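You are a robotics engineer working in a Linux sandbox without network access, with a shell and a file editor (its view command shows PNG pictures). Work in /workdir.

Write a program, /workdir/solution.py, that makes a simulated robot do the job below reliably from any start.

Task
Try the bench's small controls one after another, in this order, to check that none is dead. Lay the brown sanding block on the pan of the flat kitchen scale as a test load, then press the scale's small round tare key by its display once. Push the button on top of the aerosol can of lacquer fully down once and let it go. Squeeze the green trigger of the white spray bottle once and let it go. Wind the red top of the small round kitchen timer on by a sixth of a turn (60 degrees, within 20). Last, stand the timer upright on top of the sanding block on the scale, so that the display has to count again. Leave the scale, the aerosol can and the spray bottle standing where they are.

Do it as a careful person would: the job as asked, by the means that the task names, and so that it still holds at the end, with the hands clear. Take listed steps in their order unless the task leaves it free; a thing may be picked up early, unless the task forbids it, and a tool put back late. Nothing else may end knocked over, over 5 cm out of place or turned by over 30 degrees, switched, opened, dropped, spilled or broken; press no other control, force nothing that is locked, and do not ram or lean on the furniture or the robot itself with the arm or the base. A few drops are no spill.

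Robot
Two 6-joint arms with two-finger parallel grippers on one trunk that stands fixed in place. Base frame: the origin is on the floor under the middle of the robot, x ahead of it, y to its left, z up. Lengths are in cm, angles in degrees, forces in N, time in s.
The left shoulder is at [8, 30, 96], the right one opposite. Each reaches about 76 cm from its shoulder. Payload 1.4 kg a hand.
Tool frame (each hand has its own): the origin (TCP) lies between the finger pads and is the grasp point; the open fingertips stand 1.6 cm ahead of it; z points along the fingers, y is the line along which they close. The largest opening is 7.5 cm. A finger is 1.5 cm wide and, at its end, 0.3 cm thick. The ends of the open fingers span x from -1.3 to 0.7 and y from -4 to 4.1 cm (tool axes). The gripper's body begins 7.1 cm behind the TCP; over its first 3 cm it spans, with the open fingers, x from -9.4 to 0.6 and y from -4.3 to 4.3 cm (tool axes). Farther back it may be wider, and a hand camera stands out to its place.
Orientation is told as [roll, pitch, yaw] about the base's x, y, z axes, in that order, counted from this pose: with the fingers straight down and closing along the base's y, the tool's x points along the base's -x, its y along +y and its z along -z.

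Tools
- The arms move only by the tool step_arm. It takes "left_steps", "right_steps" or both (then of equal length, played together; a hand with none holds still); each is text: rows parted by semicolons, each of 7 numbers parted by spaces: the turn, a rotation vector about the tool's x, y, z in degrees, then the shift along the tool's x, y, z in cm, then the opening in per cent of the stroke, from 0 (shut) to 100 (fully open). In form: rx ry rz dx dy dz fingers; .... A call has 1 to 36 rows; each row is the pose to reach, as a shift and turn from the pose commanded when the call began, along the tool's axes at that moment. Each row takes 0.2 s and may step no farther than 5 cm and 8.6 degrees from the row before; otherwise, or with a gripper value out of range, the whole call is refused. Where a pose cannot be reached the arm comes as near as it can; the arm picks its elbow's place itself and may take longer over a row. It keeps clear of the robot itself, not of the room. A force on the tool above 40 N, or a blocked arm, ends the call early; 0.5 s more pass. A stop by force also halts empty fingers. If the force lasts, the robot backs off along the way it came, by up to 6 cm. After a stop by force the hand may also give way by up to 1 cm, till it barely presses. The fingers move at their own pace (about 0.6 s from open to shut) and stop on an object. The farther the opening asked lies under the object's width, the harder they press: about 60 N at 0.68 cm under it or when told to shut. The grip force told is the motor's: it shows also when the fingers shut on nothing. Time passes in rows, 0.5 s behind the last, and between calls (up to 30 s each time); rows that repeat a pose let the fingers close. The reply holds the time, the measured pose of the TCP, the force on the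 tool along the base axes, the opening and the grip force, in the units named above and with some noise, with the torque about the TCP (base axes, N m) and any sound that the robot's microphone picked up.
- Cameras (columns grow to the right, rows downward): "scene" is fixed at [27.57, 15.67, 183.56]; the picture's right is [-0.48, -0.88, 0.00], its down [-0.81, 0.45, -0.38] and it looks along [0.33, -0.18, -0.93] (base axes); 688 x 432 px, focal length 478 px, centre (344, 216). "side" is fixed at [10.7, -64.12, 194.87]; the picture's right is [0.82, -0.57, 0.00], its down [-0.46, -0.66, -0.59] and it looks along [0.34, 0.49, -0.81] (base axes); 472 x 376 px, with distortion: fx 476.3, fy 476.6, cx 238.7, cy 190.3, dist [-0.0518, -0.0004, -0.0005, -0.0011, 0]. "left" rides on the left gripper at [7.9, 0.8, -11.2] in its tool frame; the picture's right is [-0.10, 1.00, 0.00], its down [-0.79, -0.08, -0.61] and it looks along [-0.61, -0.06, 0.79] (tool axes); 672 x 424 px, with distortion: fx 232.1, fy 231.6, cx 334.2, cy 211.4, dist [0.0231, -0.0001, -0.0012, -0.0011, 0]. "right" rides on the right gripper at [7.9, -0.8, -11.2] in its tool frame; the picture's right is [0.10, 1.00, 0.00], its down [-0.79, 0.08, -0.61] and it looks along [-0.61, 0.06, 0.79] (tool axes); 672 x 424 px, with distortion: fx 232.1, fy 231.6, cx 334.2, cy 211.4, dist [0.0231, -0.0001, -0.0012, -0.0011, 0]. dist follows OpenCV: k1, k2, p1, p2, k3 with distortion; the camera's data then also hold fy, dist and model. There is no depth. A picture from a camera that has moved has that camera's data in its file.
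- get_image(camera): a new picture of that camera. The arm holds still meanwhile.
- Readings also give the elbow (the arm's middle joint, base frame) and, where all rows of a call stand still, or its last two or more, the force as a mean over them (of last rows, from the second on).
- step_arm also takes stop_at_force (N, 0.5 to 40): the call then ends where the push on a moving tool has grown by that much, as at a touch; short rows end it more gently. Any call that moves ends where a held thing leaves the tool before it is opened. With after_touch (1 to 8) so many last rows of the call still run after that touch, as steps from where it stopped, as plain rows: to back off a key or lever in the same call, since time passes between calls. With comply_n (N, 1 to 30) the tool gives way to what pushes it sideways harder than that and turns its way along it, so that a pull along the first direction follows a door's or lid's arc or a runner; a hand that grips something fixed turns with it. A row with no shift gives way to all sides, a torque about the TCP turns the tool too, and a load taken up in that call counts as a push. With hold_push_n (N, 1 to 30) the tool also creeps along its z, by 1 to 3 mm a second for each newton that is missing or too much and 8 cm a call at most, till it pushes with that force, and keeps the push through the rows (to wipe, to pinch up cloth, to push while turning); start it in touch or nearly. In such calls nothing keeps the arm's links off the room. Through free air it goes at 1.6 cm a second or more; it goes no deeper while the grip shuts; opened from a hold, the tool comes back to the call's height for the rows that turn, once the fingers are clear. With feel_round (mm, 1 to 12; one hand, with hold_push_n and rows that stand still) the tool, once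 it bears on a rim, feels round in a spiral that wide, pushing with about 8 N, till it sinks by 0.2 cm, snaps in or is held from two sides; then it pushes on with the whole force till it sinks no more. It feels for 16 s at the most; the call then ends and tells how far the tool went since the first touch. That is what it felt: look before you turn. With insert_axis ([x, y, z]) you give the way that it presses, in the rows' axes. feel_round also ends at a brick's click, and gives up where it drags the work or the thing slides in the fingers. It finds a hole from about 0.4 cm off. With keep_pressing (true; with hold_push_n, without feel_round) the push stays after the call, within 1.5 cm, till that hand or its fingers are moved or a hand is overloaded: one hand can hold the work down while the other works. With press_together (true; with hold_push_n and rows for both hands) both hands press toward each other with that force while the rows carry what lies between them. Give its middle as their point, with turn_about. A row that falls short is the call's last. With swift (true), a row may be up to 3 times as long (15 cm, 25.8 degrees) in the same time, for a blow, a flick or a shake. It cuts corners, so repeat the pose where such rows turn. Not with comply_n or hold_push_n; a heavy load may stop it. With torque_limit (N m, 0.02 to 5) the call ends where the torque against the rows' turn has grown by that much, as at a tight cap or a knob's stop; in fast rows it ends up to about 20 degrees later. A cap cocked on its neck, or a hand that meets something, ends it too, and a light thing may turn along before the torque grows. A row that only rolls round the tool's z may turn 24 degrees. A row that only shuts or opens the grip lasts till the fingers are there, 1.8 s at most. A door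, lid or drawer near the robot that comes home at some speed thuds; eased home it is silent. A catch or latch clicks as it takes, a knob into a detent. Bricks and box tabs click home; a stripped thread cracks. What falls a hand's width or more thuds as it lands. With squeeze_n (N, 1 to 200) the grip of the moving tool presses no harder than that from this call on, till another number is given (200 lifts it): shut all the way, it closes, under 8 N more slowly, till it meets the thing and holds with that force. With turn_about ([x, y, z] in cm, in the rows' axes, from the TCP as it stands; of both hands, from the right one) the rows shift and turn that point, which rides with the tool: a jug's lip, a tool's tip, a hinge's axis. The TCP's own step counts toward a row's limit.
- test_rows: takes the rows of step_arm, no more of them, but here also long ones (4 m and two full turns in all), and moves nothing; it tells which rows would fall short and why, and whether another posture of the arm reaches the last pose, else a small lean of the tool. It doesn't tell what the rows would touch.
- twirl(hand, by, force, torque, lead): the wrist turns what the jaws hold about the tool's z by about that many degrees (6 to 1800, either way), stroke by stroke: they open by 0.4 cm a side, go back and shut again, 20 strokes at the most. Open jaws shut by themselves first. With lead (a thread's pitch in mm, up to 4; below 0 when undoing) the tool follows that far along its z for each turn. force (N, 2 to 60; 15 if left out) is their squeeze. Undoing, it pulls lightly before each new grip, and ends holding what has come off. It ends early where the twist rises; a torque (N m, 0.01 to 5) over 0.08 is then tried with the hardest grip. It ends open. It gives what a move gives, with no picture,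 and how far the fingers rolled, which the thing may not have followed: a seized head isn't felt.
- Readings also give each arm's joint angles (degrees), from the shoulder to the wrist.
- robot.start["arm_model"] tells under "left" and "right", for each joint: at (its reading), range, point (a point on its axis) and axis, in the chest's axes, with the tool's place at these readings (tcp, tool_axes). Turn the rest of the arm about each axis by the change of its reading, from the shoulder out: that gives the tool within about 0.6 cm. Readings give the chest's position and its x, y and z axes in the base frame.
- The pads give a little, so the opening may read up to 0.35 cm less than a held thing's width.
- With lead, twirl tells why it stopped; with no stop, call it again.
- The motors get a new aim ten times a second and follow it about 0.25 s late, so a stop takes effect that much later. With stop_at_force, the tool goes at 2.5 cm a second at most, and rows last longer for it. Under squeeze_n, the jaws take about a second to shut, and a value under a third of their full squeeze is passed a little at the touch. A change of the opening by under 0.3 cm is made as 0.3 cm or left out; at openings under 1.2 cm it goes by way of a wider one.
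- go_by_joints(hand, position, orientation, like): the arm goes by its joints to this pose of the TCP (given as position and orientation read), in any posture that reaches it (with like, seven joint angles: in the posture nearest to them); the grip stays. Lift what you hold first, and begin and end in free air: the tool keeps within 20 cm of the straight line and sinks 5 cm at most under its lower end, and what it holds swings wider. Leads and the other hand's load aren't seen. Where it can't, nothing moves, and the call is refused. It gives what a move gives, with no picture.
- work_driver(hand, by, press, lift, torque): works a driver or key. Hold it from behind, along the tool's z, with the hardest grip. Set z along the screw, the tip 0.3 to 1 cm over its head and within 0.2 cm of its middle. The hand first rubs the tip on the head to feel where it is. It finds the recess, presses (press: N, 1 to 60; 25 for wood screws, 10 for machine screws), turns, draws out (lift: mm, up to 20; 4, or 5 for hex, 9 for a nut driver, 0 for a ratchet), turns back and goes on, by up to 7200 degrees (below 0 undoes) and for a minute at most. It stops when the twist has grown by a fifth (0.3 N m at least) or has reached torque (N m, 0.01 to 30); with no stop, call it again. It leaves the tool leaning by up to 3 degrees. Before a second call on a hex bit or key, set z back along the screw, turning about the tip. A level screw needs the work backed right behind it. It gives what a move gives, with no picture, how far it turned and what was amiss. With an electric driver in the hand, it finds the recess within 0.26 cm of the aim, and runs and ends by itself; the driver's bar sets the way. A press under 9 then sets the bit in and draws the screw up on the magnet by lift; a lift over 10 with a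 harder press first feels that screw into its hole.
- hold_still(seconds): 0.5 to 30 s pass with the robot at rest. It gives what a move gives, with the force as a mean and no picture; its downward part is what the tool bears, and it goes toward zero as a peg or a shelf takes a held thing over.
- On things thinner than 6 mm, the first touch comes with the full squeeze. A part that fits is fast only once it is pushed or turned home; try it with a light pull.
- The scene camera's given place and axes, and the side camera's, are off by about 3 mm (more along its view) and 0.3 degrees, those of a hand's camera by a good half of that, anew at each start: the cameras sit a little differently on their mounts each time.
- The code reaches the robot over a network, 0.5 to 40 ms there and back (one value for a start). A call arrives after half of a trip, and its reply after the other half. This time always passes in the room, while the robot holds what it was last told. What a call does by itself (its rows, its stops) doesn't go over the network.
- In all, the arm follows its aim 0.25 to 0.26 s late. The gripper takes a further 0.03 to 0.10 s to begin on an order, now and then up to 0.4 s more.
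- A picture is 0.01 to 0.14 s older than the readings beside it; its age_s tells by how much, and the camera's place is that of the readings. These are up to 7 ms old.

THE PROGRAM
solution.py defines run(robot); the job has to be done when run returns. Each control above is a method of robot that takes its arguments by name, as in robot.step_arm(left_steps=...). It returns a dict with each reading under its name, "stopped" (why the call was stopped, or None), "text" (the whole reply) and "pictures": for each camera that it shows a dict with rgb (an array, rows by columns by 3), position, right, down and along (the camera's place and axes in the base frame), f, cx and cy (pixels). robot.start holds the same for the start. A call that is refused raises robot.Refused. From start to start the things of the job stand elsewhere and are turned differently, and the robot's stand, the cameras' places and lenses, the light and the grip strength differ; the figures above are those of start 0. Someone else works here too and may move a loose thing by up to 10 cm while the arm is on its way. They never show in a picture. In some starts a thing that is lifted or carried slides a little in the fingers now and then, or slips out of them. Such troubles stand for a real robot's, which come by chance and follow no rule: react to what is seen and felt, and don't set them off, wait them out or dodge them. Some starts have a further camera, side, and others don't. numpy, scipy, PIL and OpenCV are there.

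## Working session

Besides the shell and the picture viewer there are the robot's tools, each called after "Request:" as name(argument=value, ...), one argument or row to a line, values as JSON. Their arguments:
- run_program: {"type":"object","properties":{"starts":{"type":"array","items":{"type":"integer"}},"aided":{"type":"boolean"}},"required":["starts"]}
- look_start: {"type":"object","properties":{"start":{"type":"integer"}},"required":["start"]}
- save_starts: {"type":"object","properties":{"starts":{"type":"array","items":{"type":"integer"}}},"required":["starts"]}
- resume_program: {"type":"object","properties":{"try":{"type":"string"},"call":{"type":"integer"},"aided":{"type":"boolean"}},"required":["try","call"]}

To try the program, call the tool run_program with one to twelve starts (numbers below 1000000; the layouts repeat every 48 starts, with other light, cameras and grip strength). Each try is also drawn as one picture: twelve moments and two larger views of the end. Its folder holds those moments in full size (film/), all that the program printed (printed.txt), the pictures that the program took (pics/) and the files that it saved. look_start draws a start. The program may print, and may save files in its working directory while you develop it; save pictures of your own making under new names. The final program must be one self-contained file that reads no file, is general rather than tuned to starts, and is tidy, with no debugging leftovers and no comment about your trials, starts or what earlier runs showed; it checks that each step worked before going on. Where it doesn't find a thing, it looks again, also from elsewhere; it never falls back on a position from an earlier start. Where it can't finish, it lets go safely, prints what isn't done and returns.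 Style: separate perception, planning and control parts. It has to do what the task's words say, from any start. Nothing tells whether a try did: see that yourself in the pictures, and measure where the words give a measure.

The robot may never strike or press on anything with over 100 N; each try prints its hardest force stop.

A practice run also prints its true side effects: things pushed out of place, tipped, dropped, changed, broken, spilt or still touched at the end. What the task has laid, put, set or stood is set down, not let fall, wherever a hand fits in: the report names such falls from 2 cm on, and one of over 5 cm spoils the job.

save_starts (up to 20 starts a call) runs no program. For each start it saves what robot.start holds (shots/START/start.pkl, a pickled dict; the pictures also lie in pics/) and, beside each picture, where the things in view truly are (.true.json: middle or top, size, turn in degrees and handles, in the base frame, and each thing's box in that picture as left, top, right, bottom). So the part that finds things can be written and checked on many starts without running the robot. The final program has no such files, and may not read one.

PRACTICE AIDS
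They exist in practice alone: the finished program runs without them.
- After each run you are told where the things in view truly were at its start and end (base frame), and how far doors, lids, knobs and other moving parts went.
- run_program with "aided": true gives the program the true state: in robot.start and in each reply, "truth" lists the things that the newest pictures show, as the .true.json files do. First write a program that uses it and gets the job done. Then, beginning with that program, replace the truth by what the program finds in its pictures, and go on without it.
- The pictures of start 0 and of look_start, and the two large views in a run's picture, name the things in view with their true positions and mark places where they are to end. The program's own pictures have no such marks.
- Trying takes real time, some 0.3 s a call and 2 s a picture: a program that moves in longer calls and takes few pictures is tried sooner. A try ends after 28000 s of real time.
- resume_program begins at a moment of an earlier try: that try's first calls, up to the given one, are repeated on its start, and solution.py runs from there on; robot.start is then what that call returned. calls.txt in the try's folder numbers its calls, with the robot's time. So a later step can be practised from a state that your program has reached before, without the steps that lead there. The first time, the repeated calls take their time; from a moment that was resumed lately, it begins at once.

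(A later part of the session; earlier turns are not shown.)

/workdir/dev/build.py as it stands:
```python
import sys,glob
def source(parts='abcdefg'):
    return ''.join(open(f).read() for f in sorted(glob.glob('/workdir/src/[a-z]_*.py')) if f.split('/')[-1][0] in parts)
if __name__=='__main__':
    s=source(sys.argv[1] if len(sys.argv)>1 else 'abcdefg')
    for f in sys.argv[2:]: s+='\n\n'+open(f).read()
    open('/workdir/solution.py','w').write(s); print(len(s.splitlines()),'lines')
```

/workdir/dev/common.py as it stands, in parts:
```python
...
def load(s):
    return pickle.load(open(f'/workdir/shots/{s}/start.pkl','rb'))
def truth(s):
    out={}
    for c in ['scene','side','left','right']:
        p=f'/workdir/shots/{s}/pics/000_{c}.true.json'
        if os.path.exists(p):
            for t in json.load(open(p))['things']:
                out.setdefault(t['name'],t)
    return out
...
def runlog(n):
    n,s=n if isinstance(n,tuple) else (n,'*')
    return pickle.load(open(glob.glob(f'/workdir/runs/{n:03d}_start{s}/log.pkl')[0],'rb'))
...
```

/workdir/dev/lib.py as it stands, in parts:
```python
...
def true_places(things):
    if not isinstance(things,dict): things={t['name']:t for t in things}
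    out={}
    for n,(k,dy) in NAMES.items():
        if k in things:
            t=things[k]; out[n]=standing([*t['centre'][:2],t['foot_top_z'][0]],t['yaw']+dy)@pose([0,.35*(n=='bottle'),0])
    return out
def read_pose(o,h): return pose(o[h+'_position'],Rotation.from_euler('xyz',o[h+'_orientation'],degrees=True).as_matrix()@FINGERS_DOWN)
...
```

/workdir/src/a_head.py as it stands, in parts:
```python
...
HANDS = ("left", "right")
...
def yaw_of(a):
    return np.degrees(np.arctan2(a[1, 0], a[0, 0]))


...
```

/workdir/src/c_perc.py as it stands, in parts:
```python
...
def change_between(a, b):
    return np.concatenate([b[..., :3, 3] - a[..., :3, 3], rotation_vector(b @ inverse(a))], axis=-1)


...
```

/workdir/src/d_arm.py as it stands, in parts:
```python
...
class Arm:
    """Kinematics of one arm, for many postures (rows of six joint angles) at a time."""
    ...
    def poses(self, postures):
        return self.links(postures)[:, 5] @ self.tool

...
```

```bash
cd /workdir; cat dev/common.py dev/explib.py; cat dev/e7.py | head -120; ls runs; cat runs/014_start0/calls.txt | head -5
```

```text
import pickle, json, numpy as np, cv2, os
def load(s):
    return pickle.load(open(f'/workdir/shots/{s}/start.pkl','rb'))
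def truth(s):
    out={}
    for c in ['scene','side','left','right']:
        p=f'/workdir/shots/{s}/pics/000_{c}.true.json'
        if os.path.exists(p):
            for t in json.load(open(p))['things']:
                out.setdefault(t['name'],t)
    return out
def save(name,rgb): cv2.imwrite('/workdir/out/'+name, np.ascontiguousarray(rgb[...,::-1]))
def grid(ims,cols):
    h=max(i.shape[0] for i in ims); w=max(i.shape[1] for i in ims)
    rows=(len(ims)+cols-1)//cols
    o=np.zeros((rows*h,cols*w,3),np.uint8)
    for k,i in enumerate(ims):
        o[k//cols*h:k//cols*h+i.shape[0],k%cols*w:k%cols*w+i.shape[1]]=i
    return o
def proj(p,P):
    P=np.atleast_2d(np.asarray(P,float))-p['position']
    x=P@p['right']/(P@p['along']); y=P@p['down']/(P@p['along'])
    if 'dist' in p:
        k1,k2,p1,p2,k3=p['dist']; r2=x*x+y*y; g=1+k1*r2+k2*r2**2+k3*r2**3
        x,y=x*g+2*p1*x*y+p2*(r2+2*x*x), y*g+p1*(r2+2*y*y)+2*p2*x*y
    return np.stack([p['f']*x+p['cx'],p.get('fy',p['f'])*y+p['cy']],-1)
def crop(p,P,half_cm,size=330):
    uv=proj(p,P)[0]; d=(np.asarray(P)-p['position'])@p['along']; h=half_cm*p['f']/d
    s=size/(2*h)
    M=np.array([[s,0,size/2-s*uv[0]],[0,s,size/2-s*uv[1]]])
    return cv2.warpAffine(p['rgb'],M,(size,size),flags=cv2.INTER_CUBIC)
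import glob
def runlog(n):
    n,s=n if isinstance(n,tuple) else (n,'*')
    return pickle.load(open(glob.glob(f'/workdir/runs/{n:03d}_start{s}/log.pkl')[0],'rb'))
def pics(log,cams=None):
    out=[]
    for i,(name,kw,o) in enumerate(log):
        for c,p in (o or {}).get('pictures',{}).items():
            if cams is None or c in cams: out.append((i,c,p))
    return out
def poly(im,p,P,col=(255,0,255),S=1):
    P=np.asarray(P,float)
    if ((P-p['position'])@p['along']).min()<1: return
    Q=np.concatenate([np.linspace(P[i],P[(i+1)%len(P)],6) for i in range(len(P))])
    uv=(proj(p,Q)+.5)*S-.5
    if np.abs(uv).max()<5000: cv2.polylines(im,[(uv*16).astype(np.int32)],True,col,1,cv2.LINE_AA,4)
def rect(c,sx,sy,yaw,z):
    a=np.radians(yaw); u=np.array([np.cos(a),np.sin(a),0]); v=np.array([-np.sin(a),np.cos(a),0]); c=np.array([c[0],c[1],z])
    return np.array([c+u*sx/2*i+v*sy/2*j for i,j in[(1,1),(-1,1),(-1,-1),(1,-1)]])
def circ(c,r,z): 
    a=np.linspace(0,2*np.pi,24,endpoint=False); return np.c_[c[0]+r*np.cos(a),c[1]+r*np.sin(a),a*0+z]
def overlay(p,t,S=1):
    im=cv2.resize(p['rgb'],None,fx=S,fy=S,interpolation=cv2.INTER_CUBIC)
    for n in['sanding block','kitchen scale']:
        x=t[n]; poly(im,p,rect(x['centre'],*x['size'][:2],x['yaw'],x['foot_top_z'][1]),S=S)
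    poly(im,p,circ(t['kitchen scale tare button']['centre'],.9,82.1),S=S)
    poly(im,p,circ(t['dial']['centre'],3,85.7),S=S); poly(im,p,circ(t['dial']['centre'],3,80),S=S)
    poly(im,p,circ(t['lacquer spray button']['centre'],.7,99.9),S=S); poly(im,p,circ(t['lacquer spray button']['centre'],3.3,80),S=S)
    tr=t['spray bottle trigger']; poly(im,p,[tr['pivot'],tr['handles'][0],tr['centre']],S=S)
    return im
def plane(p,origin,u,v,ur,vr,ppc=20,gridstep=1):
    us=np.arange(ur[0],ur[1],1/ppc); vs=np.arange(vr[1],vr[0],-1/ppc)
    U,V=np.meshgrid(us,vs); P=np.asarray(origin,float)+U[...,None]*np.asarray(u,float)+V[...,None]*np.asarray(v,float)
    uv=proj(p,P.reshape(-1,3)).reshape(U.shape+(2,)).astype(np.float32)
    im=cv2.remap(p['rgb'],uv[...,0],uv[...,1],cv2.INTER_CUBIC)
    return gridon(im,ur,vr,ppc,gridstep) if gridstep else im
def gridon(im,ur,vr,ppc,step=1):
    im=np.ascontiguousarray(im); o=im.copy()
    for a in range(int(np.ceil(ur[0])),int(ur[1])+1):
        if a%step==0:
            x=int(round((a-ur[0])*ppc)); cv2.line(o,(x,0),(x,im.shape[0]),(255,0,255),1)
            if a%(2*step)==0: cv2.putText(im,str(a),(x+1,10),0,.35,(255,255,0),1); cv2.putText(o,str(a),(x+1,10),0,.35,(255,255,0),1)
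    for b in range(int(np.ceil(vr[0])),int(vr[1])+1):
        if b%step==0:
            y=int(round((vr[1]-b)*ppc)); cv2.line(o,(0,y),(im.shape[1],y),(255,0,255),1)
            if b%(2*step)==0: cv2.putText(im,str(b),(0,y-1),0,.35,(255,255,0),1); cv2.putText(o,str(b),(0,y-1),0,.35,(255,255,0),1)
    return cv2.addWeighted(im,.75,o,.25,0)
import pickle
np.set_printoptions(precision=1,suppress=True,linewidth=220)
LOG=open('out.txt','w')
def say(*a): print(*a,file=LOG,flush=True)
class Rec:
    def __init__(s,robot):
        s.r=robot; s.log=[('start',{},robot.start)]; s.last=dict(robot.start)
        s.cmd={h:(np.array(s.last[h+'_position']),rpy2R(s.last[h+'_orientation'])) for h in('left','right')}
        s.grip={'left':100,'right':100}; s.K={h:Kin(robot.start,h) for h in('left','right')}
    def call(s,name,**kw):
        try: o=getattr(s.r,name)(**kw)
        except s.r.Refused as e:
            say('REFUSED',name,e); return None
        s.log.append((name,kw,o)); s.last.update({k:v for k,v in o.items() if k!='pictures'}); return o
    def pose(s,h): return np.array(s.last[h+'_position']),rpy2R(s.last[h+'_orientation'])
    def q(s,h): return np.array(s.last[h+'_joint angles'])[[0,1,3,4,5,6]]
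    def rows(s,h,poses,hold=1,show=True,**kw):
        p0,Ra=s.cmd[h]
        poses=list(poses)+[poses[-1]]*hold
        fine=[]; a=(p0,Ra)
        for b in poses:
            w=tov(a[1].T@b[1]); n=int(max(1,np.ceil(np.linalg.norm(b[0]-a[0])/4.5),np.ceil(np.linalg.norm(w)/8)))
            fine+=[(a[0]+(b[0]-a[0])*k/n,a[1]@rv(w*k/n)) for k in range(1,n+1)]; a=b
        poses=fine
        rows=[np.r_[tov(Ra.T@R@np.eye(3)),Ra.T@(p-p0),s.grip[h]] for p,R in poses]
        _,e=s.K[h].ik(*poses[-1],s.q(h))
        if e>.05: say('UNREACHABLE',e)
        o=s.call('step_arm',**{h+'_steps':';'.join(' '.join('%.3f'%x for x in r) for r in rows)},**kw)
        s.cmd[h]=poses[-1]
        if show or o['stopped']: s.show(h,o)
        if o['stopped']: s.cmd[h]=s.pose(h)
        return o
    def move(s,h,p=None,R=None,grip=None,step=3,ang=6,hold=1,show=True,**kw):
        p0,Ra=s.cmd[h]; p=p0 if p is None else np.array(p,float); R=Ra if R is None else R
        if grip is not None: s.grip[h]=grip
        d=p-p0; w=tov(Ra.T@R)
        n=int(max(1,np.ceil(np.linalg.norm(d)/step),np.ceil(np.linalg.norm(w)/ang)))
        return s.rows(h,[(p0+d*k/n,Ra@rv(w*k/n)) for k in range(1,n+1)],hold,show,**kw)
    def by(s,h,d,**kw): return s.move(h,s.cmd[h][0]+d,**kw)
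    def servo(s,h,p,R,n=3,**kw):
        s.move(h,p,R,show=False,**kw)
        for k in range(n):
            pm,Rm=s.pose(h)
            if np.linalg.norm(pm-p)<.12: break
            s.move(h,s.cmd[h][0]+.8*(p-pm),show=False)
        say('servo',np.array(p),'err',s.pose(h)[0]-p,'q',s.q(h))
    def show(s,h,o):
        pm,Rm=s.pose(h); p,R=s.cmd[h]
        ex={k:str(v)[:70] for k,v in o.items() if not k.startswith(('left_','right_','chest','left joints','right joints','stopped in','stops so')) and k not in('text','pictures','truth','time_s') and v}
        say(h[0],o['time_s'],'at',pm,'lag',(pm-p),tov(Rm@R.T).round(1),'F',o[h+'_ft_force'],'op',o[h+'_opening'],o[h+'_grip_force'],ex or '',s.watch(o))
    watch=lambda s,o:''
    def pic(s,*cams):
        for c in cams: o=s.call('get_image',camera=c)
        return o
    def dump(s): pickle.dump(s.log,open('log.pkl','wb'))
def T(o,name):
    for t in o['truth']:
        if t['name']==name: return t
    return {}
KP=np.array([80,80,80,10,10,10.])
def loaded(r,h,p,R,F,at=None,M=(0,0,0)):
    K=r.K[h]; q,_=K.ik(p,R,r.q(h)); pp,RR,pts,axs=K.fk(q)
    at=pp if at is None else at
    tau=np.cross(axs,(at-pts)/100)@np.array(F,float)+axs@np.array(M,float)
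    return K.fk(q+np.degrees(tau/KP))[:2]
def run(robot):
    r=Rec(robot); S=robot.start
    h='right'
    r.watch=lambda o:[T(o,n).get('now') for n in('lacquer spray button',)]+[T(o,n).get(k) for n in('lacquer spray can',) for k in('centre','tilt')]+[(r.q(h)-r.K[h].ik(*r.cmd[h],r.q(h))[0])]
    r.move(h,[28,-18,97],tool(10,5),grip=0,show=False); r.move(h,[34,-12,104],tool(15,30),show=False)
    R=tool(0,38)
    c=np.array(T(S,'lacquer spray button')['centre']); c[2]=99.9; tip=R@[.2,0,1.55]
    r.move(h,[52,-12,106],tool(10,42),show=False)
    p0=c-tip
    r.move(h,p0+[0,0,3],tool(0,42),show=False); r.servo(h,p0+[0,0,1],R); r.pic('right')
    for f in (2,4,5,6,7,8,9,10,11,12,13,14,15,16,17,18):
        a=loaded(r,h,p0,R,[0,0,-f+.66],c); b=loaded(r,h,p0,R,[0,0,-f+.33],c)
        o=r.rows(h,[a,b,loaded(r,h,p0,R,[0,0,-f],c)],hold=0)
        if o['stopped']: say(o['stopped']); break
        if f in(4,12): r.pic('right')
    r.rows(h,[(p0+[0,0,-1],R),(p0+[0,0,2],R)])
    r.dump()
004_start0
005_start0
006_start0
007_start0
008_start0
009_start0
010_start0
011_start0
012_start0
013_start13
014_start0
014_start23
014_start9
1 0.9 s go_by_joints
2 1.9 s hold_still
3 2.0 s get_image
4 3.2 s go_by_joints
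5 4.2 s hold_still
```

View /workdir/start0/pics/000_scene.png

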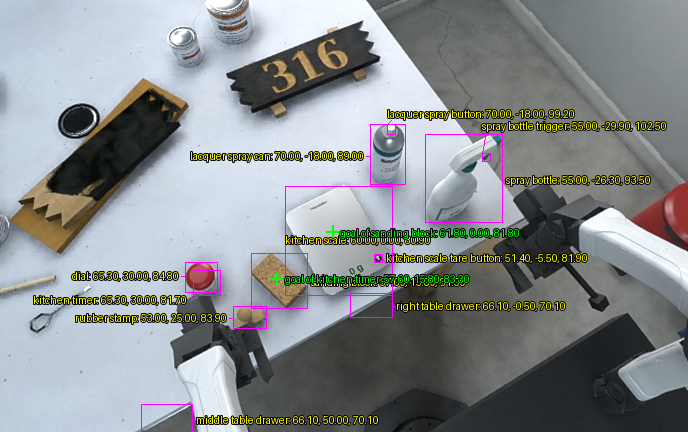

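View /workdir/start0/pics/000_side.png

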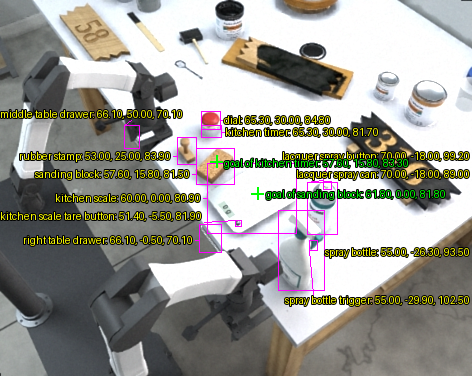

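```bash
cd /workdir; for f in e4 e5 e6; do echo "#### $f"; cat dev/$f.py; done; cat dev/a2.py | head -60
```

```text
#### e4
def run(robot):
    r=Rec(robot); S=robot.start; h='left'
    r.move(h,[44,40,95],tool(10,15),grip=0,show=False)
    R=tool(15,35)
    r.move(h,[58,45,88],R,show=False)
    r.move(h,[58,45,82.5],R,step=1)
    def st(d):
        r.by(h,d,hold=3,show=False); o=r.log[-1][2]; qc,_=r.K[h].ik(*r.cmd[h],r.q(h)); pp,RR,pts,axs=r.K[h].fk(r.q(h)); F=np.array(o.get(h+'_mean force',o[h+'_ft_force']))
        say(r.pose(h)[0],r.pose(h)[0]-r.cmd[h][0],'F',F,'lag',(r.q(h)-qc).round(1),'tau',(np.cross(axs,(pp-pts)/100)@F).round(1))
        return F
    for k in range(12):
        F=st([0,0,-.6])
        if np.linalg.norm(F)>28: break
    for d in [[-.5,0,0]]*3+[[0,.5,0]]*3+[[1.5,-1.5,0]]+[[0,0,1.2]]*6: st(d)
    r.move(h,[58,45,86]); r.move(h,[58,45,82.3],step=1)
    ax=list(R.T@[0,0,-1.])
    for f in (5,12,20):
        p,R=r.cmd[h]
        o=r.rows(h,[(p,R)]*15,hold_push_n=f,insert_axis=ax,keep_pressing=True); say(o['text'].split('chest pos')[0][-300:])
        r.show(h,r.call('hold_still',seconds=1))
    r.by(h,[0,0,1]);r.by(h,[0,0,3]); r.by(h,[0,0,8])
    r.dump()
#### e5
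def run(robot):
    r=Rec(robot); S=robot.start; h='left'
    r.watch=lambda o:('dial',T(o,'dial').get('now'),'yaw',T(o,'kitchen timer').get('yaw'),T(o,'kitchen timer').get('centre'),T(o,'kitchen timer').get('tilt'))
    c=np.array(T(S,'dial')['centre']); c[2]=86.3
    r.move(h,[42,32,97],tool(0,15),show=False)
    for force in (5,10):
        c[:2]=T(r.pic('left'),'dial').get('centre',c)[:2]
        R=tool(0,42,-5)
        r.move(h,c-R[:,2]*6+[0,0,2],R,show=False)
        r.servo(h,c,R,step=1.5)
        r.move(h,grip=0,hold=5,squeeze_n=40); r.pic('left')
        p0,R0_=r.pose(h)
        r.rows(h,[loaded(r,h,p0,R0_,[0,0,-force*k/5]) for k in range(1,6)],hold=2)
        for k in range(2):
            r.rows(h,[loaded(r,h,p0,rv([0,0,-3*j-15*k])@R0_,[0,0,-force]) for j in range(1,6)])
        r.pic('left')
        R1=rv([0,0,-30])@R0_
        r.rows(h,[loaded(r,h,p0,R1,[0,0,-force*k/5]) for k in range(4,-1,-1)],hold=2)
        r.move(h,grip=100,hold=3)
        r.by(h,-R1[:,2]*5+[0,0,2]); r.pic('left')
    r.move(h,[42,32,100],tool(0,25),show=False)
    h='right'
    r.watch=lambda o:[T(o,n).get('now') for n in('kitchen scale tare button','lacquer spray button','spray bottle trigger')]+[T(o,n).get(k) for n in('lacquer spray can','spray bottle') for k in('centre','tilt')]
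    r.move(h,[32,-20,100],tool(10,25),grip=0,show=False)
    for name,top,R,fs in [('kitchen scale tare button',82.1,tool(28,25),(2,4,6,8)),('lacquer spray button',99.9,tool(0,65),(3,6,8,10,12,14,16))]:
        c=np.array(T(S,name)['centre']); c[2]=top; tip=R@[.3,0,1.4]
        if top>90: r.move(h,[52,-8,105],tool(15,55),show=False); r.move(h,[66,-14,105],R,show=False)
        r.move(h,c-tip+[0,0,4],R,show=False); r.servo(h,c-tip+[0,0,.7],R); r.pic('right','scene')
        p0=c-tip
        for f in fs: 
            if r.rows(h,[loaded(r,h,p0,R,[0,0,-f],c)],hold=3)['stopped']: break
        r.pic('right')
        r.rows(h,[(p0,R),(p0+[0,0,3],R)])
        r.by(h,[0,0,5] if top>90 else [-5,0,10],show=False); r.pic('right','scene')
    r.move(h,[62,-12,107],show=False); r.move(h,[44,-10,106],tool(10,70),show=False)
    R=tool(0,85); c=np.array([55,-27.6,101.2])
    r.move(h,c+[-10,0,0],R,grip=100,show=False); r.servo(h,c+[-5,0,0],R); r.pic('right'); r.servo(h,c,R,step=1);  r.pic('right','side')
    for f in (4,8,12,20,30,45): r.move(h,grip=0,squeeze_n=f,hold=7); r.pic('right')
    r.move(h,grip=100,hold=4); r.by(h,[-8,0,0]); r.pic('right','scene')
    r.dump()
#### e6
def run(robot):
    r=Rec(robot); S=robot.start
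    h='right'
    r.watch=lambda o:[T(o,n).get('now') for n in('lacquer spray button',)]+[T(o,n).get(k) for n in('lacquer spray can',) for k in('centre','tilt')]
    r.move(h,[32,-20,100],tool(10,25),grip=0,show=False)
    R=tool(-15,87)
    c=np.array(T(S,'lacquer spray button')['centre']); c[2]=99.9; tip=R@[.7,0,-.5]
    r.move(h,[50,-8,105],tool(15,65),show=False); r.move(h,[64,-12,105],R,show=False)
    p0=c-tip
    def ready():
        r.move(h,p0+[0,0,3],R,show=False); r.servo(h,p0+[0,0,1],R); r.pic('right')
    def leave():
        r.rows(h,[(p0+[0,0,-1],R),(p0+[0,0,3],R)])
        r.call('go_by_joints',hand=h,position=list(p0+[0,0,4]),orientation=list(R2rpy(R))); r.cmd[h]=(p0+[0,0,4],R); r.show(h,r.log[-1][2])
    say('one call'); ready()
    r.rows(h,[loaded(r,h,p0,R,[0,0,-f],c) for f in (1,2,3,4)],hold=1); r.pic('right','side')
    r.rows(h,[loaded(r,h,p0,R,[0,0,-f],c) for f in [5,6,7,8,9,10,11,12,13,14,15,16,16,16,16,14,12,10,8,6,4]],hold=1); r.pic('right')
    leave()
    say('small steps'); ready()
    for f in (3,6,7,8,9,9.5,10,10.5,11,12,13,14,15):
        o=r.rows(h,[loaded(r,h,p0,R,[0,0,-f],c)],hold=0)
        if o['stopped']: say(o['stopped']); break
        if f in(6,9): r.pic('right')
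    leave()
    r.dump()
from common import *
def avg(ims):
    ref=ims[0].astype(np.float32)
    for rep in range(2):
        out=[]
        for im in ims:
            a=cv2.GaussianBlur(cv2.Laplacian(cv2.GaussianBlur(im.astype(np.float32).mean(2),(0,0),4),cv2.CV_32F),(0,0),1); b=cv2.Laplacian(cv2.GaussianBlur(ref.mean(2),(0,0),4),cv2.CV_32F)
            m=28; r=cv2.matchTemplate(a,b[m:-m,m:-m],cv2.TM_CCOEFF_NORMED); y,x=np.unravel_index(r.argmax(),r.shape)
            out.append((im,x-m,y-m))
        mx=np.median([o[1] for o in out]); my=np.median([o[2] for o in out])
        ref=np.median([cv2.warpAffine(im,np.float32([[1,0,mx-x],[0,1,my-y]]),im.shape[1::-1],borderMode=cv2.BORDER_REPLICATE) for im,x,y in out],0).astype(np.float32)
    return ref.astype(np.uint8)
A=[];B=[];C=[];D=[]
for s in range(60):
    d=load(s); t=truth(s); c=t['kitchen scale']['centre']
    A.append(plane(d['pictures']['scene'],[c[0],c[1],81.8],[0,-1,0],[1,0,0],(-11,11),(-14,14),28,0))
    p=d['pictures']['side']
    if p['position'][0]>90 and abs(p['position'][1]+26)<30:
        c=t['spray bottle']['centre']; B.append(plane(p,[c[0],c[1],80],[0,1,0],[0,0,1],(-8,8),(0,28),28,0))
        c=t['rubber stamp']['centre']; D.append(plane(p,[c[0],c[1],80],[0,1,0],[0,0,1],(-5,5),(-3,11),28,0))
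save('z.png',np.hstack([gridon(avg(A),(-11,11),(-14,14),28),gridon(avg(B),(-8,8),(0,28),28),np.vstack([gridon(avg(D),(-5,5),(-3,11),28)]*2)]))
```

```bash
cd /workdir; export OMP_NUM_THREADS=1 OPENBLAS_NUM_THREADS=1; cat > /tmp/q.py <<'E'
import sys; sys.path.insert(0,'/workdir/dev')
from lib import *
st=load(0)
print({k:(v if k not in('pictures','arm_model','text') else '...') for k,v in st.items()})
print(st['arm_model']['left'])
print({k:v for k,v in st['pictures']['left'].items() if k!='rgb'})
L=runlog((14,0))
print({k:v for k,v in L[2][2].items() if k not in('truth','pictures')})
print({k:v for k,v in L[3][2].items() if k not in('truth','pictures')})
import json
print(json.dumps(truth(0)['kitchen timer'])); print(json.dumps(truth(0)['dial']));print(json.dumps(truth(0)['kitchen scale']))
print([ (n,t.get('centre'),t.get('size')) for n,t in truth(0).items()])
E
python3 /tmp/q.py
```

```text
{'stopped': None, 'text': '...', 'time_s': 0.0, 'left_position': [39.79, 30.07, 88.53], 'left_orientation': [-0.3, -0.4, 0.0], 'left_ft_force': [0.0, 0.0, 0.4], 'left_ft_torque': [0.0, 0.0, 0.0], 'left_opening': 7.49, 'left_grip_force': 0.1, 'left_joint angles': [-0.3, 26.6, 0.0, 93.3, 59.7, 89.7, -0.3], 'left_elbow': [19.8, 30.1, 119.6], 'right_position': [30.58, -29.81, 88.41], 'right_orientation': [0.4, -0.1, 0.5], 'right_ft_force': [-0.5, -0.6, 0.0], 'right_ft_torque': [0.0, -0.01, -0.01], 'right_opening': 7.49, 'right_grip_force': 0.1, 'right_joint angles': [0.2, 8.0, 0.0, 118.3, 53.6, 89.6, -0.3], 'right_elbow': [11.73, -29.99, 122.11], 'chest position': [-0.01, -0.01, 96.01], 'chest axes': [[1.0, 0.0, 0.0], [0.0, 1.0, 0.0], [0.0, 0.0, 1.0]], 'pictures': '...', 'arm_model': '...'}
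{'at': [-0.26, 26.63, 0.0, 93.3, 59.72, 89.69, -0.28], 'range': [[-148.0, 173.0], [-88.0, 118.0], [0.0, 0.0], [2.0, 175.0], [-88.0, 88.0], [2.0, 178.0], [-118.0, 118.0]], 'point': [[6.0, 30.0, -4.09], [8.0, 30.01, 0.0], [8.0, 30.01, 0.0], [19.83, 30.06, 23.6], [44.06, 30.17, 16.58], [48.06, 30.19, 9.2], [44.13, 30.15, 5.65]], 'axis': [[0.0, 0.0, -1.0], [-0.0045, 1.0, 0.0], [0.0, 0.0, 0.0], [-0.0045, 1.0, 0.0], [-0.0045, 1.0, 0.0], [1.0, 0.0045, 0.0061], [-0.0062, 0.0054, 1.0]], 'slides': [False, False, False, False, False, False, False], 'tcp': [39.81, 30.08, -7.48], 'tool_axes': [[-1.0, 0.0005, -0.0062], [0.0005, 1.0, -0.0054], [0.0062, -0.0054, -1.0]]}
{'position': array([31.76, 30.91, 99.73]), 'right': array([ 0.1 ,  1.  , -0.01]), 'down': array([ 0.78, -0.07,  0.62]), 'along': array([ 0.61, -0.07, -0.79]), 'f': 232.1, 'cx': 334.2, 'cy': 211.4, 'fy': 231.6, 'dist': array([ 0.02, -0.  , -0.  , -0.  ,  0.  ]), 'model': 'radial', 'age_s': 0.078}
{'stopped': None, 'text': 'time_s: 1.9\nleft_position: [37.98, 30.01, 101.06]\nleft_orientation: [-0.2, -5.1, -0.1]\nleft_ft_force: [-1.8, 0.6, -1.8]\nleft_mean force: [-3.0, 0.69, -1.54]\nleft_ft_torque: [-0.02, 0.0, 0.01]\nleft_opening: 7.49\nleft_grip_force: 0.0\nleft_joint angles: [-0.1, 16.1, 0.0, 78.4, 80.3, 89.7, -0.2]\nleft_elbow: [15.3, 29.99, 121.41]\nright_position: [30.58, -29.8, 88.41]\nright_orientation: [0.4, -0.1, 0.5]\nright_ft_force: [-0.2, 0.2, -0.6]\nright_mean force: [-0.01, 0.29, -0.34]\nright_ft_torque: [-0.02, 0.0, 0.0]\nright_opening: 7.49\nright_grip_force: 0.0\nright_joint angles: [0.3, 8.0, 0.0, 118.3, 53.6, 89.6, -0.3]\nright_elbow: [11.73, -29.99, 122.11]\nchest position: [-0.01, -0.01, 96.01]\nchest axes: [[1.0, 0.0, 0.0], [0.0, 1.0, 0.0], [0.0, 0.0, 1.0]]', 'time_s': 1.9, 'left_position': [37.98, 30.01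, 101.06], 'left_orientation': [-0.2, -5.1, -0.1], 'left_ft_force': [-1.8, 0.6, -1.8], 'left_mean force': [-3.0, 0.69, -1.54], 'left_ft_torque': [-0.02, 0.0, 0.01], 'left_opening': 7.49, 'left_grip_force': 0.0, 'left_joint angles': [-0.1, 16.1, 0.0, 78.4, 80.3, 89.7, -0.2], 'left_elbow': [15.3, 29.99, 121.41], 'right_position': [30.58, -29.8, 88.41], 'right_orientation': [0.4, -0.1, 0.5], 'right_ft_force': [-0.2, 0.2, -0.6], 'right_mean force': [-0.01, 0.29, -0.34], 'right_ft_torque': [-0.02, 0.0, 0.0], 'right_opening': 7.49, 'right_grip_force': 0.0, 'right_joint angles': [0.3, 8.0, 0.0, 118.3, 53.6, 89.6, -0.3], 'right_elbow': [11.73, -29.99, 122.11], 'chest position': [-0.01, -0.01, 96.01], 'chest axes': [[1.0, 0.0, 0.0], [0.0, 1.0, 0.0], [0.0, 0.0, 1.0]]}
{'stopped': None, 'text': 'taken', 'taken': ''}
{"name": "kitchen timer", "centre": [65.3, 30.0, 81.7], "size": [6.2, 6.2, 3.4], "yaw": -104.0, "tilt": 0, "foot_top_z": [80.0, 83.4], "box": [193, 270, 220, 295]}
{"name": "dial", "centre": [65.3, 30.0, 84.8], "moves": "turns", "axis": [0.0, 0.0, -1.0], "pivot": [65.3, 30.0, 83.9], "now": 0.0, "shut_open": [0.0, 355.0], "box": [185, 262, 217, 292]}
{"name": "kitchen scale", "centre": [60.0, 0.0, 80.9], "size": [17.0, 22.0, 1.8], "yaw": -90.0, "tilt": 0, "foot_top_z": [80.0, 81.8], "box": [285, 186, 392, 295]}
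[('sanding block', [57.6, 15.8, 81.5], [11.0, 6.2, 3.0]), ('kitchen scale pan', None, [14.6, 14.0]), ('kitchen scale tare button', [51.4, -5.5, 81.9], None), ('lacquer spray button', [70.0, -18.0, 99.2], None), ('spray bottle trigger', [55.0, -29.9, 102.5], None), ('dial', [65.3, 30.0, 84.8], None), ('kitchen timer', [65.3, 30.0, 81.7], [6.2, 6.2, 3.4]), ('rubber stamp', [53.0, 25.0, 83.9], [6.2, 3.0, 7.8]), ('spray bottle', [55.0, -26.3, 93.5], [11.1, 5.8, 27.0]), ('kitchen scale', [60.0, 0.0, 80.9], [17.0, 22.0, 1.8]), ('middle table drawer', [66.1, 50.0, 70.1], None), ('lacquer spray can', [70.0, -18.0, 89.0], [6.6, 6.6, 18.0]), ('right table drawer', [66.1, -0.5, 70.1], None)]
```

```bash
cd /workdir; export OMP_NUM_THREADS=1 OPENBLAS_NUM_THREADS=1; cat > /tmp/q.py <<'E'
import sys; sys.path.insert(0,'/workdir/dev')
from lib import *
import collections
for n in range(4,14):
    try: L=runlog(n)
    except Exception as e: print(n,e); continue
    c=collections.Counter()
    for name,kw,o in L:
        if not o: continue
        for k,v in o.items():
            if not k.startswith(('left_','right_','chest')) and k not in('text','pictures','truth','time_s','arm_model','taken') and v: c[k,str(v)[:90]]+=1
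    print(n,len(L),list(c.items())[:8])
# FK vs read
L=runlog((14,9)); arms={h:Arm(L[0][2],h) for h in HANDS}; E=[]
for name,kw,o in L:
    if o and 'left_position' in o:
        for h in HANDS: E.append(change_between(read_pose(o,h),arms[h].poses(np.array(o[h+'_joint angles'])[Arm.JOINTS])[0]))
print(np.mean(E,0),np.std(E,0),np.abs(E).max(0))
print(np.array([[true_places(truth(s))['timer'][0,3],true_places(truth(s))['timer'][1,3],yaw_of(true_places(truth(s))['timer'])] for s in range(48)]).round().astype(int).tolist())
E
python3 /tmp/q.py
```

```text
4 32 [(("left joints allow a turn about the tool's z of", '[120.0, -120.0]'), 4), (('right hand out of reach, approached as far as the arm can', 'row 6 (row 6: joint 4 at its end (1 is at the shoulder); short by 1.8 cm and 0.0 degrees)'), 1), (("right joints allow a turn about the tool's z of", '[120.0, -120.0]'), 1), (("left joints allow a turn about the tool's z of", '[130.0, -100.0]'), 1), (('left hand out of reach, approached as far as the arm can', 'row 5 (row 5: joint 4 at its end (1 is at the shoulder); short by 1.8 cm and 0.0 degrees)'), 1), (("left joints allow a turn about the tool's z of", '[20.0, -10.0]'), 1), (('left hand out of reach, approached as far as the arm can', "row 10 (row 10: the arm can't take that pose from this posture; short by 0.7 cm and 1.0 de"), 1), (("left joints allow a turn about the tool's z of", '[130.0, -110.0]'), 2)]
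5 58 [(("left joints allow a turn about the tool's z of", '[120.0, -120.0]'), 42), (("left joints allow a turn about the tool's z of", '[110.0, -120.0]'), 2), (("left joints allow a turn about the tool's z of", '[90.0, -140.0]'), 1), (("left joints allow a turn about the tool's z of", '[130.0, -110.0]'), 2), (("left joints allow a turn about the tool's z of", '[110.0, -130.0]'), 3), (("left joints allow a turn about the tool's z of", '[140.0, -100.0]'), 3), (("left joints allow a turn about the tool's z of", '[130.0, -100.0]'), 1), (("left joints allow a turn about the tool's z of", '[0.0, -110.0]'), 1)]
6 44 [(("left joints allow a turn about the tool's z of", '[120.0, -120.0]'), 9), (("left joints allow a turn about the tool's z of", '[110.0, -120.0]'), 1), (("left joints allow a turn about the tool's z of", '[100.0, -130.0]'), 1), (("left joints allow a turn about the tool's z of", '[90.0, -150.0]'), 1), (("left joints allow a turn about the tool's z of", '[70.0, -50.0]'), 1), (('left hand out of reach, approached as far as the arm can', "row 5 (row 5: the arm can't take that pose from this posture; short by 0.1 cm and 5.0 degr"), 1), (("left joints allow a turn about the tool's z of", '[0.0, 0.0]'), 2), (('left hand out of reach, approached as far as the arm can', "row 3 (row 3: the arm can't take that pose from this posture; short by 1.1 cm and 0.0 degr"), 1)]
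7 32 [(("left joints allow a turn about the tool's z of", '[110.0, -120.0]'), 3), (("left joints allow a turn about the tool's z of", '[120.0, -120.0]'), 27), (('stopped', 'stopped in row 3 (left hand): the force on the tool changed by as much as was asked; the c'), 1), (('stopped in row 3 (left hand)', 'the force on the tool changed by as much as was asked; the commanded pose now lies on the '), 1)]
8 40 [(("left joints allow a turn about the tool's z of", '[110.0, -120.0]'), 3), (("left joints allow a turn about the tool's z of", '[120.0, -120.0]'), 33)]
9 list index out of range
10 97 [(("left joints allow a turn about the tool's z of", '[120.0, -120.0]'), 2), (("left joints allow a turn about the tool's z of", '[120.0, -110.0]'), 11), (("left joints allow a turn about the tool's z of", '[110.0, -130.0]'), 2), (("left joints allow a turn about the tool's z of", '[90.0, -140.0]'), 8), (("right joints allow a turn about the tool's z of", '[110.0, -140.0]'), 1), (("right joints allow a turn about the tool's z of", '[120.0, -120.0]'), 10), (('heard', 'click'), 3), (("right joints allow a turn about the tool's z of", '[110.0, -120.0]'), 13)]
11 47 [(("right joints allow a turn about the tool's z of", '[110.0, -140.0]'), 1), (("right joints allow a turn about the tool's z of", '[110.0, -130.0]'), 2), (("right joints allow a turn about the tool's z of", '[110.0, -120.0]'), 36), (('heard', 'click'), 4), (('stopped', 'stopped in row 17 (right hand): the arm was blocked (hand on something outside); the comma'), 1), (('stops so far', '1'), 11), (('stopped in row 17 (right hand)', 'the arm was blocked (hand on something outside); the commanded pose is now the measured on'), 1), (('stopped', 'stopped in row 11 (right hand): the arm was blocked (hand on something outside); the comma'),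 1)]
12 27 [(("right joints allow a turn about the tool's z of", '[110.0, -140.0]'), 1), (("right joints allow a turn about the tool's z of", '[110.0, -120.0]'), 17), (('heard', 'click'), 2), (('stopped', 'stopped in row 1 (right hand): the arm was blocked (hand on something outside); the comman'), 1), (('stops so far', '1'), 3), (('stopped in row 1 (right hand)', 'the arm was blocked (hand on something outside); the commanded pose is now the measured on'), 1)]
13 29 [(("right joints allow a turn about the tool's z of", '[100.0, -140.0]'), 2), (("right joints allow a turn about the tool's z of", '[110.0, -130.0]'), 16), (("right joints allow a turn about the tool's z of", '[110.0, -120.0]'), 7), (('heard', 'click'), 2)]
[ 0.03  0.01 -0.02  0.01 -0.01 -0.01] [0.02 0.02 0.03 0.03 0.06 0.05] [0.08 0.05 0.11 0.12 0.17 0.12]
[[65, 30, 166], [72, 23, -66], [55, 29, -139], [64, 10, 170], [65, 19, -108], [63, 18, -96], [61, 16, -123], [70, 21, 4], [64, 35, -43], [70, 26, 135], [63, 14, 88], [57, 23, -47], [62, 28, -29], [58, 26, -165], [57, 21, 118], [61, 27, -34], [58, 16, -139], [68, 30, -82], [62, 24, -162], [68, 15, 35], [60, 18, -56], [59, 28, 170], [67, 23, 143], [71, 21, 61], [65, 28, -151], [57, 32, -71], [62, 38, 123], [72, 21, 14], [60, 22, -74], [66, 12, -65], [67, 13, 94], [65, 28, -118], [68, 26, 13], [60, 23, -171], [73, 21, 14], [66, 10, -102], [56, 23, -116], [64, 17, -170], [67, 20, 72], [65, 13, 91], [52, 21, 37], [59, 19, -161], [72, 12, 162], [61, 23, 121], [60, 26, -61], [70, 10, 102], [68, 31, 132], [70, 18, 24]]
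```

```bash
cd /workdir; for n in 010 011 012 013; do echo "## $n"; grep -n -B2 -A2 heard runs/${n}_*/out.txt | cut -c1-250 | sed 's/{[^}]*heard.: .click.[^}]*}/CLICK/; s/{.stop.*}/STOP/' | head -24; done
```

```text
## 010
16-l 36.9 at [62.6 31.5 91.5] lag [ 0.1 -0.  -0.5] [0.  0.4 0.1] F [10.0, 0.6, 1.5] op 7.49 0.1  ('dial', 52.2, 'yaw', -110.0, [65.2, 29.8, 81.7], 0)
17-servo [51.1 -5.7 84.2] err [-0.1 -0.  -0.1] q [28.5 44.9 75.  34.7 90.4  0.5]
18:r 49.0 at [51.  -5.8 83.6] lag [0.5 0.2 1. ] [ 0.6 -1.5 -0.2] F [-2.5, -1.6, 1.3] op 0.0 45.8 CLICK [0.19, -0.0, -0.0, [70.0, -18.0, 89.0], 0, [55.0, -26.3, 93.5], 0]
19-r 50.3 at [51.  -5.8 83.5] lag [1.1 0.6 1.8] [ 1.4 -3.2 -0.2] F [-2.5, -0.9, 3.2] op 0.0 46.1  [0.2, -0.0, -0.0, [70.0, -18.0, 89.0], 0, [55.0, -26.3, 93.5], 0]
20-r 51.6 at [50.9 -5.8 83.5] lag [1.7 0.9 2.7] [ 2.3 -4.8 -0.1] F [-2.1, -1.3, 6.0] op 0.0 46.2  [0.2, -0.0, -0.0, [70.0, -18.0, 89.0], 0, [55.0, -26.3, 93.5], 0]
--
24-r 66.2 at [ 69.  -17.9 100.9] lag [1.2 0.3 3.5] [ 1.5 -6.  -0.3] F [-1.2, -0.5, 3.7] op 0.0 45.6  [-0.0, -0.0, -0.0, [70.0, -18.0, 89.0], 0, [55.0, -26.3, 93.5], 0]
25-r 67.5 at [ 68.9 -18.  100.8] lag [2.5 0.5 6.6] [  2.6 -11.3  -0.5] F [0.2, 0.9, 6.5] op 0.0 45.6  [-0.0, 0.01, -0.0, [70.0, -18.0, 89.0], 0, [55.0, -26.3, 93.5], 0]
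26:r 68.8 at [ 68.8 -17.9 100.6] lag [3.5 0.7 8.4] [  3.4 -15.   -0.6] F [1.3, 0.6, 8.7] op 0.0 46.6 CLICK [-0.0, 0.12, -0.0, [70.0, -18.0, 89.0], 0, [55.0, -26.3, 93.5], 0]
27-r 70.7 at [ 69.1 -17.8 101.3] lag [ 4.9  1.1 11.2] [  4.5 -20.5  -0.8] F [0.0, -0.3, 0.8] op 0.0 46.0 STOP [-0.0, -0.0, -0.0, [70.0, -18.0, 89.0], 0, [55.0, -26.3, 93
28-r 71.8 at [ 68.4 -18.1 103.2] lag [-0.4 -0.1 -0.6] [-0.4  1.8 -0. ] F [-7.6, -1.7, -3.2] op 0.0 45.9  [-0.0, -0.0, -0.0, [70.0, -18.0, 89.0], 0, [55.0, -26.3, 93.5], 0]
--
32-r 92.2 at [ 55.  -27.5 100.9] lag [-1.   0.1 -1.5] [-0.4  4.5  0.4] F [-3.0, 0.3, 0.2] op 6.16 7.1  [-0.0, -0.0, 3.4, [70.0, -18.0, 89.0], 0, [55.6, -26.3, 93.6], 2]
33-r 94.4 at [ 55.  -27.5 100.9] lag [-0.9  0.1 -1.5] [-0.4  4.5  0.4] F [-4.0, -0.2, -0.6] op 6.16 7.6  [-0.0, -0.0, 3.4, [70.0, -18.0, 89.0], 0, [55.6, -26.3, 93.6], 2]
34:r 96.5 at [ 55.  -27.2 100.8] lag [-1.   0.4 -1.5] [0.4 4.6 1.2] F [-2.9, 0.7, 0.6] op 5.34 17.3 CLICK [-0.0, -0.0, 20.0, [70.0, -18.0, 89.0], 0, [55.6, -26.3, 93.6], 2]
35-r 98.7 at [ 55.  -27.2 100.8] lag [-0.9  0.4 -1.5] [0.4 4.6 1.2] F [-3.6, 0.3, 0.3] op 5.3 29.0  [-0.0, -0.0, 20.0, [70.0, -18.0, 89.0], 0, [55.6, -26.3, 93.6], 2]
36-r 100.8 at [ 55.  -27.2 100.8] lag [-0.9  0.4 -1.5] [0.4 4.6 1.2] F [-3.0, -0.6, 0.5] op 5.3 46.9  [-0.0, -0.0, 20.0, [70.0, -18.0, 89.0], 0, [55.6, -26.3, 93.6], 2]
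## 011
5-r 14.0 at [ 69.  -18.4 100.8] lag [3.  0.2 7.1] [  2.  -12.9  -1.1] F [8.0, 1.6, 8.3] op 0.0 46.4  [0.06, [70.0, -18.0, 89.0], 0]
6-r 14.9 at [ 69.  -18.4 100.6] lag [3.5 0.2 7.9] [  2.2 -14.5  -1.3] F [2.1, -0.2, 7.5] op 0.0 46.1  [0.1, [70.0, -18.0, 89.0], 0]
7:r 15.9 at [ 67.8 -19.2  98.4] lag [ 2.8 -0.5  6.6] [  0.9 -11.3  -1.7] F [-1.0, -1.4, 7.3] op 0.0 46.1 CLICK [-0.0, [70.0, -18.1, 89.0], 0]
8-r 16.8 at [ 67.4 -19.4  98. ] lag [ 3.  -0.6  7.1] [  0.7 -11.9  -1.9] F [-4.8, -2.9, 7.3] op 0.0 45.9  [-0.0, [70.0, -18.1, 89.0], 0]
9-r 17.7 at [ 67.3 -19.4  98. ] lag [ 3.5 -0.5  7.9] [  1.1 -13.9  -1.9] F [-4.0, -1.8, 9.2] op 0.0 46.3  [-0.0, [70.0, -18.1, 89.0], 0]
--
18-servo [ 68.9 -18.  101.6] err [-0.2 -0.1  0.1] q [ 13.3  44.7  52.6  23.5 101.4   6.8]
19-r 30.8 at [ 68.9 -18.  100.9] lag [2.4 0.5 6.2] [  2.3 -11.2  -0.3] F [4.5, 0.4, 7.8] op 0.0 45.6  [-0.0, [69.9, -18.1, 89.0], 0]
20:r 35.2 at [ 70.2 -17.7 101.2] lag [ 8.1  1.6 13.8] [  6.5 -31.4  -1.1] F [-3.5, -1.3, 0.2] op 0.0 45.6 CLICK [-0.0, [69.7, -18.1, 89.0], 0]
21-stopped in row 17 (right hand): the arm was blocked (hand on something outside); the commanded pose is now the measured one
22-r 36.5 at [ 68.3 -18.  102.9] lag [-0.6 -0.  -1. ] [-0.6  3.1  0.3] F [-14.2, -3.9, -5.1] op 0.0 46.1  [-0.0, [69.7, -18.1, 89.0], 0]
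--
28-r 46.9 at [ 69.  -17.9 100.7] lag [2.5 0.5 6. ] [  3.3 -14.9  -0.2] F [8.0, 2.0, 8.3] op 0.0 46.3  [0.08, [69.7, -18.1, 89.0], 0]
29-None
30:r 50.1 at [ 69.2 -18.  101.3] lag [2.7 0.4 6.7] [  4.7 -21.1  -0.6] F [-0.2, 0.4, 1.0] op 0.0 45.9 CLICK [-0.0, [69.7, -18.1, 89.0], 0]
31-stopped in row 11 (right hand): the arm was blocked (hand on something outside); the commanded pose is now the measured one
32-UNREACHABLE 0.49870694811798877
## 012
2-servo [ 70.5 -18.1 101.6] err [-0.  -0.1  0.1] q [ 18.2  42.8  79.8 -29.4 123.2   2.2]
3-r 11.4 at [ 70.5 -18.1 100.3] lag [0.8 0.2 4.3] [ 2.3 -6.7 -0. ] F [-1.2, -0.5, 4.4] op 0.0 46.1  [-0.0, [70.0, -18.0, 89.0], 0]
4:r 16.3 at [ 70.5 -18.1 100.3] lag [0.8 0.2 4.4] [ 2.5 -7.3  0.1] F [0.3, -0.4, 2.6] op 0.0 46.2 CLICK [-0.0, [70.0, -18.0, 89.0], 0]
5-r 17.5 at [ 70.5 -18.4 101.8] lag [ 0.  -0.2 -1.8] [-0.6  2.1  0. ] F [0.6, -0.7, -2.5] op 0.0 45.9  [-0.0, [70.0, -18.0, 89.0], 0]
6-r 18.2 at [ 70.6 -18.1 103.3] lag [ 0.1 -0.  -1.3] [-0.2  1.   0.2] F [1.8, -0.2, -2.4] op 0.0 46.2  [-0.0, [70.0, -18.0, 89.0], 0]
--
11-r 23.3 at [ 70.3 -18.1 100.2] lag [1.5 0.5 7.6] [  3.8 -11.6   0.1] F [1.5, -0.2, 6.2] op 0.0 46.2  [0.0, [70.0, -18.0, 89.0], 0]
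12-r 24.1 at [ 70.3 -18.2 100. ] lag [1.9 0.6 8.5] [  4.4 -13.5  -0. ] F [-4.8, -1.3, 6.9] op 0.0 46.3  [0.05, [70.0, -18.0, 89.0], 0]
13:r 25.4 at [ 70.4 -18.1 100.8] lag [ 2.4  0.8 10.4] [  5.7 -17.3  -0.1] F [-0.3, -0.5, -0.1] op 0.0 45.5 CLICK [-0.0, [70.0, -18.0, 89.0], 0]
14-stopped in row 1 (right hand): the arm was blocked (hand on something outside); the commanded pose is now the measured one
15-r 26.5 at [ 70.3 -18.3 100.8] lag [-0.2 -0.2 -2.8] [-1.1  3.6  0.1] F [2.6, 1.2, -4.2] op 0.0 45.8  [-0.0, [70.0, -18.0, 89.0], 0]
## 013
3-r 13.2 at [ 59.2 -23.  101.9] lag [1.3 0.1 3.1] [ 0.6 -6.1 -0.2] F [3.7, -0.3, 7.5] op 0.0 38.8  [0.02, [60.0, -23.0, 89.0], 0, array([ 0. , -1.9, -1.5, -2.6,  0.4,  0. ])]
4-r 14.3 at [ 59.2 -23.  101.9] lag [1.6 0.2 3.7] [ 0.8 -7.4 -0.2] F [-4.0, -0.9, 3.6] op 0.0 39.4  [-0.0, [60.0, -23.0, 89.0], 0, array([ 0. , -2.4, -1.5, -3.5,  0.4,  0. ])]
5:r 15.4 at [ 59.2 -23.  101.8] lag [1.9 0.2 4.2] [ 0.9 -8.4 -0.2] F [-4.4, -0.2, 3.8] op 0.0 39.2 CLICK [0.03, [60.0, -23.0, 89.0], 0, array([ 0. , -2.5, -2.2, -3.8,  0.3,  0. ])]
6:r 16.6 at [ 59.2 -23.  101.7] lag [2.3 0.3 4.6] [ 1.2 -9.8 -0.2] F [4.3, 1.0, 11.0] op 0.0 38.9 CLICK [0.17, [60.0, -23.0, 89.0], 0, array([ 0. , -3.1, -1.6, -5.2,  0.4,  0. ])]
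7-r 17.7 at [ 59.2 -23.  101.6] lag [2.6 0.3 5.2] [  1.3 -11.1  -0.3] F [0.7, 0.2, 9.5] op 0.0 39.4  [0.17, [60.0, -23.0, 89.0], 0, array([ 0. , -3.5, -1.8, -5.9,  0.3,  0. ])]
8-r 18.9 at [ 59.2 -23.  101.6] lag [3.  0.3 5.6] [  1.6 -12.3  -0.2] F [-4.0, -0.7, 7.9] op 0.0 39.5  [0.16, [60.0, -23.0, 89.0], 0, array([ 0. , -3.9, -2.1, -6.3,  0.3,  0. ])]
```

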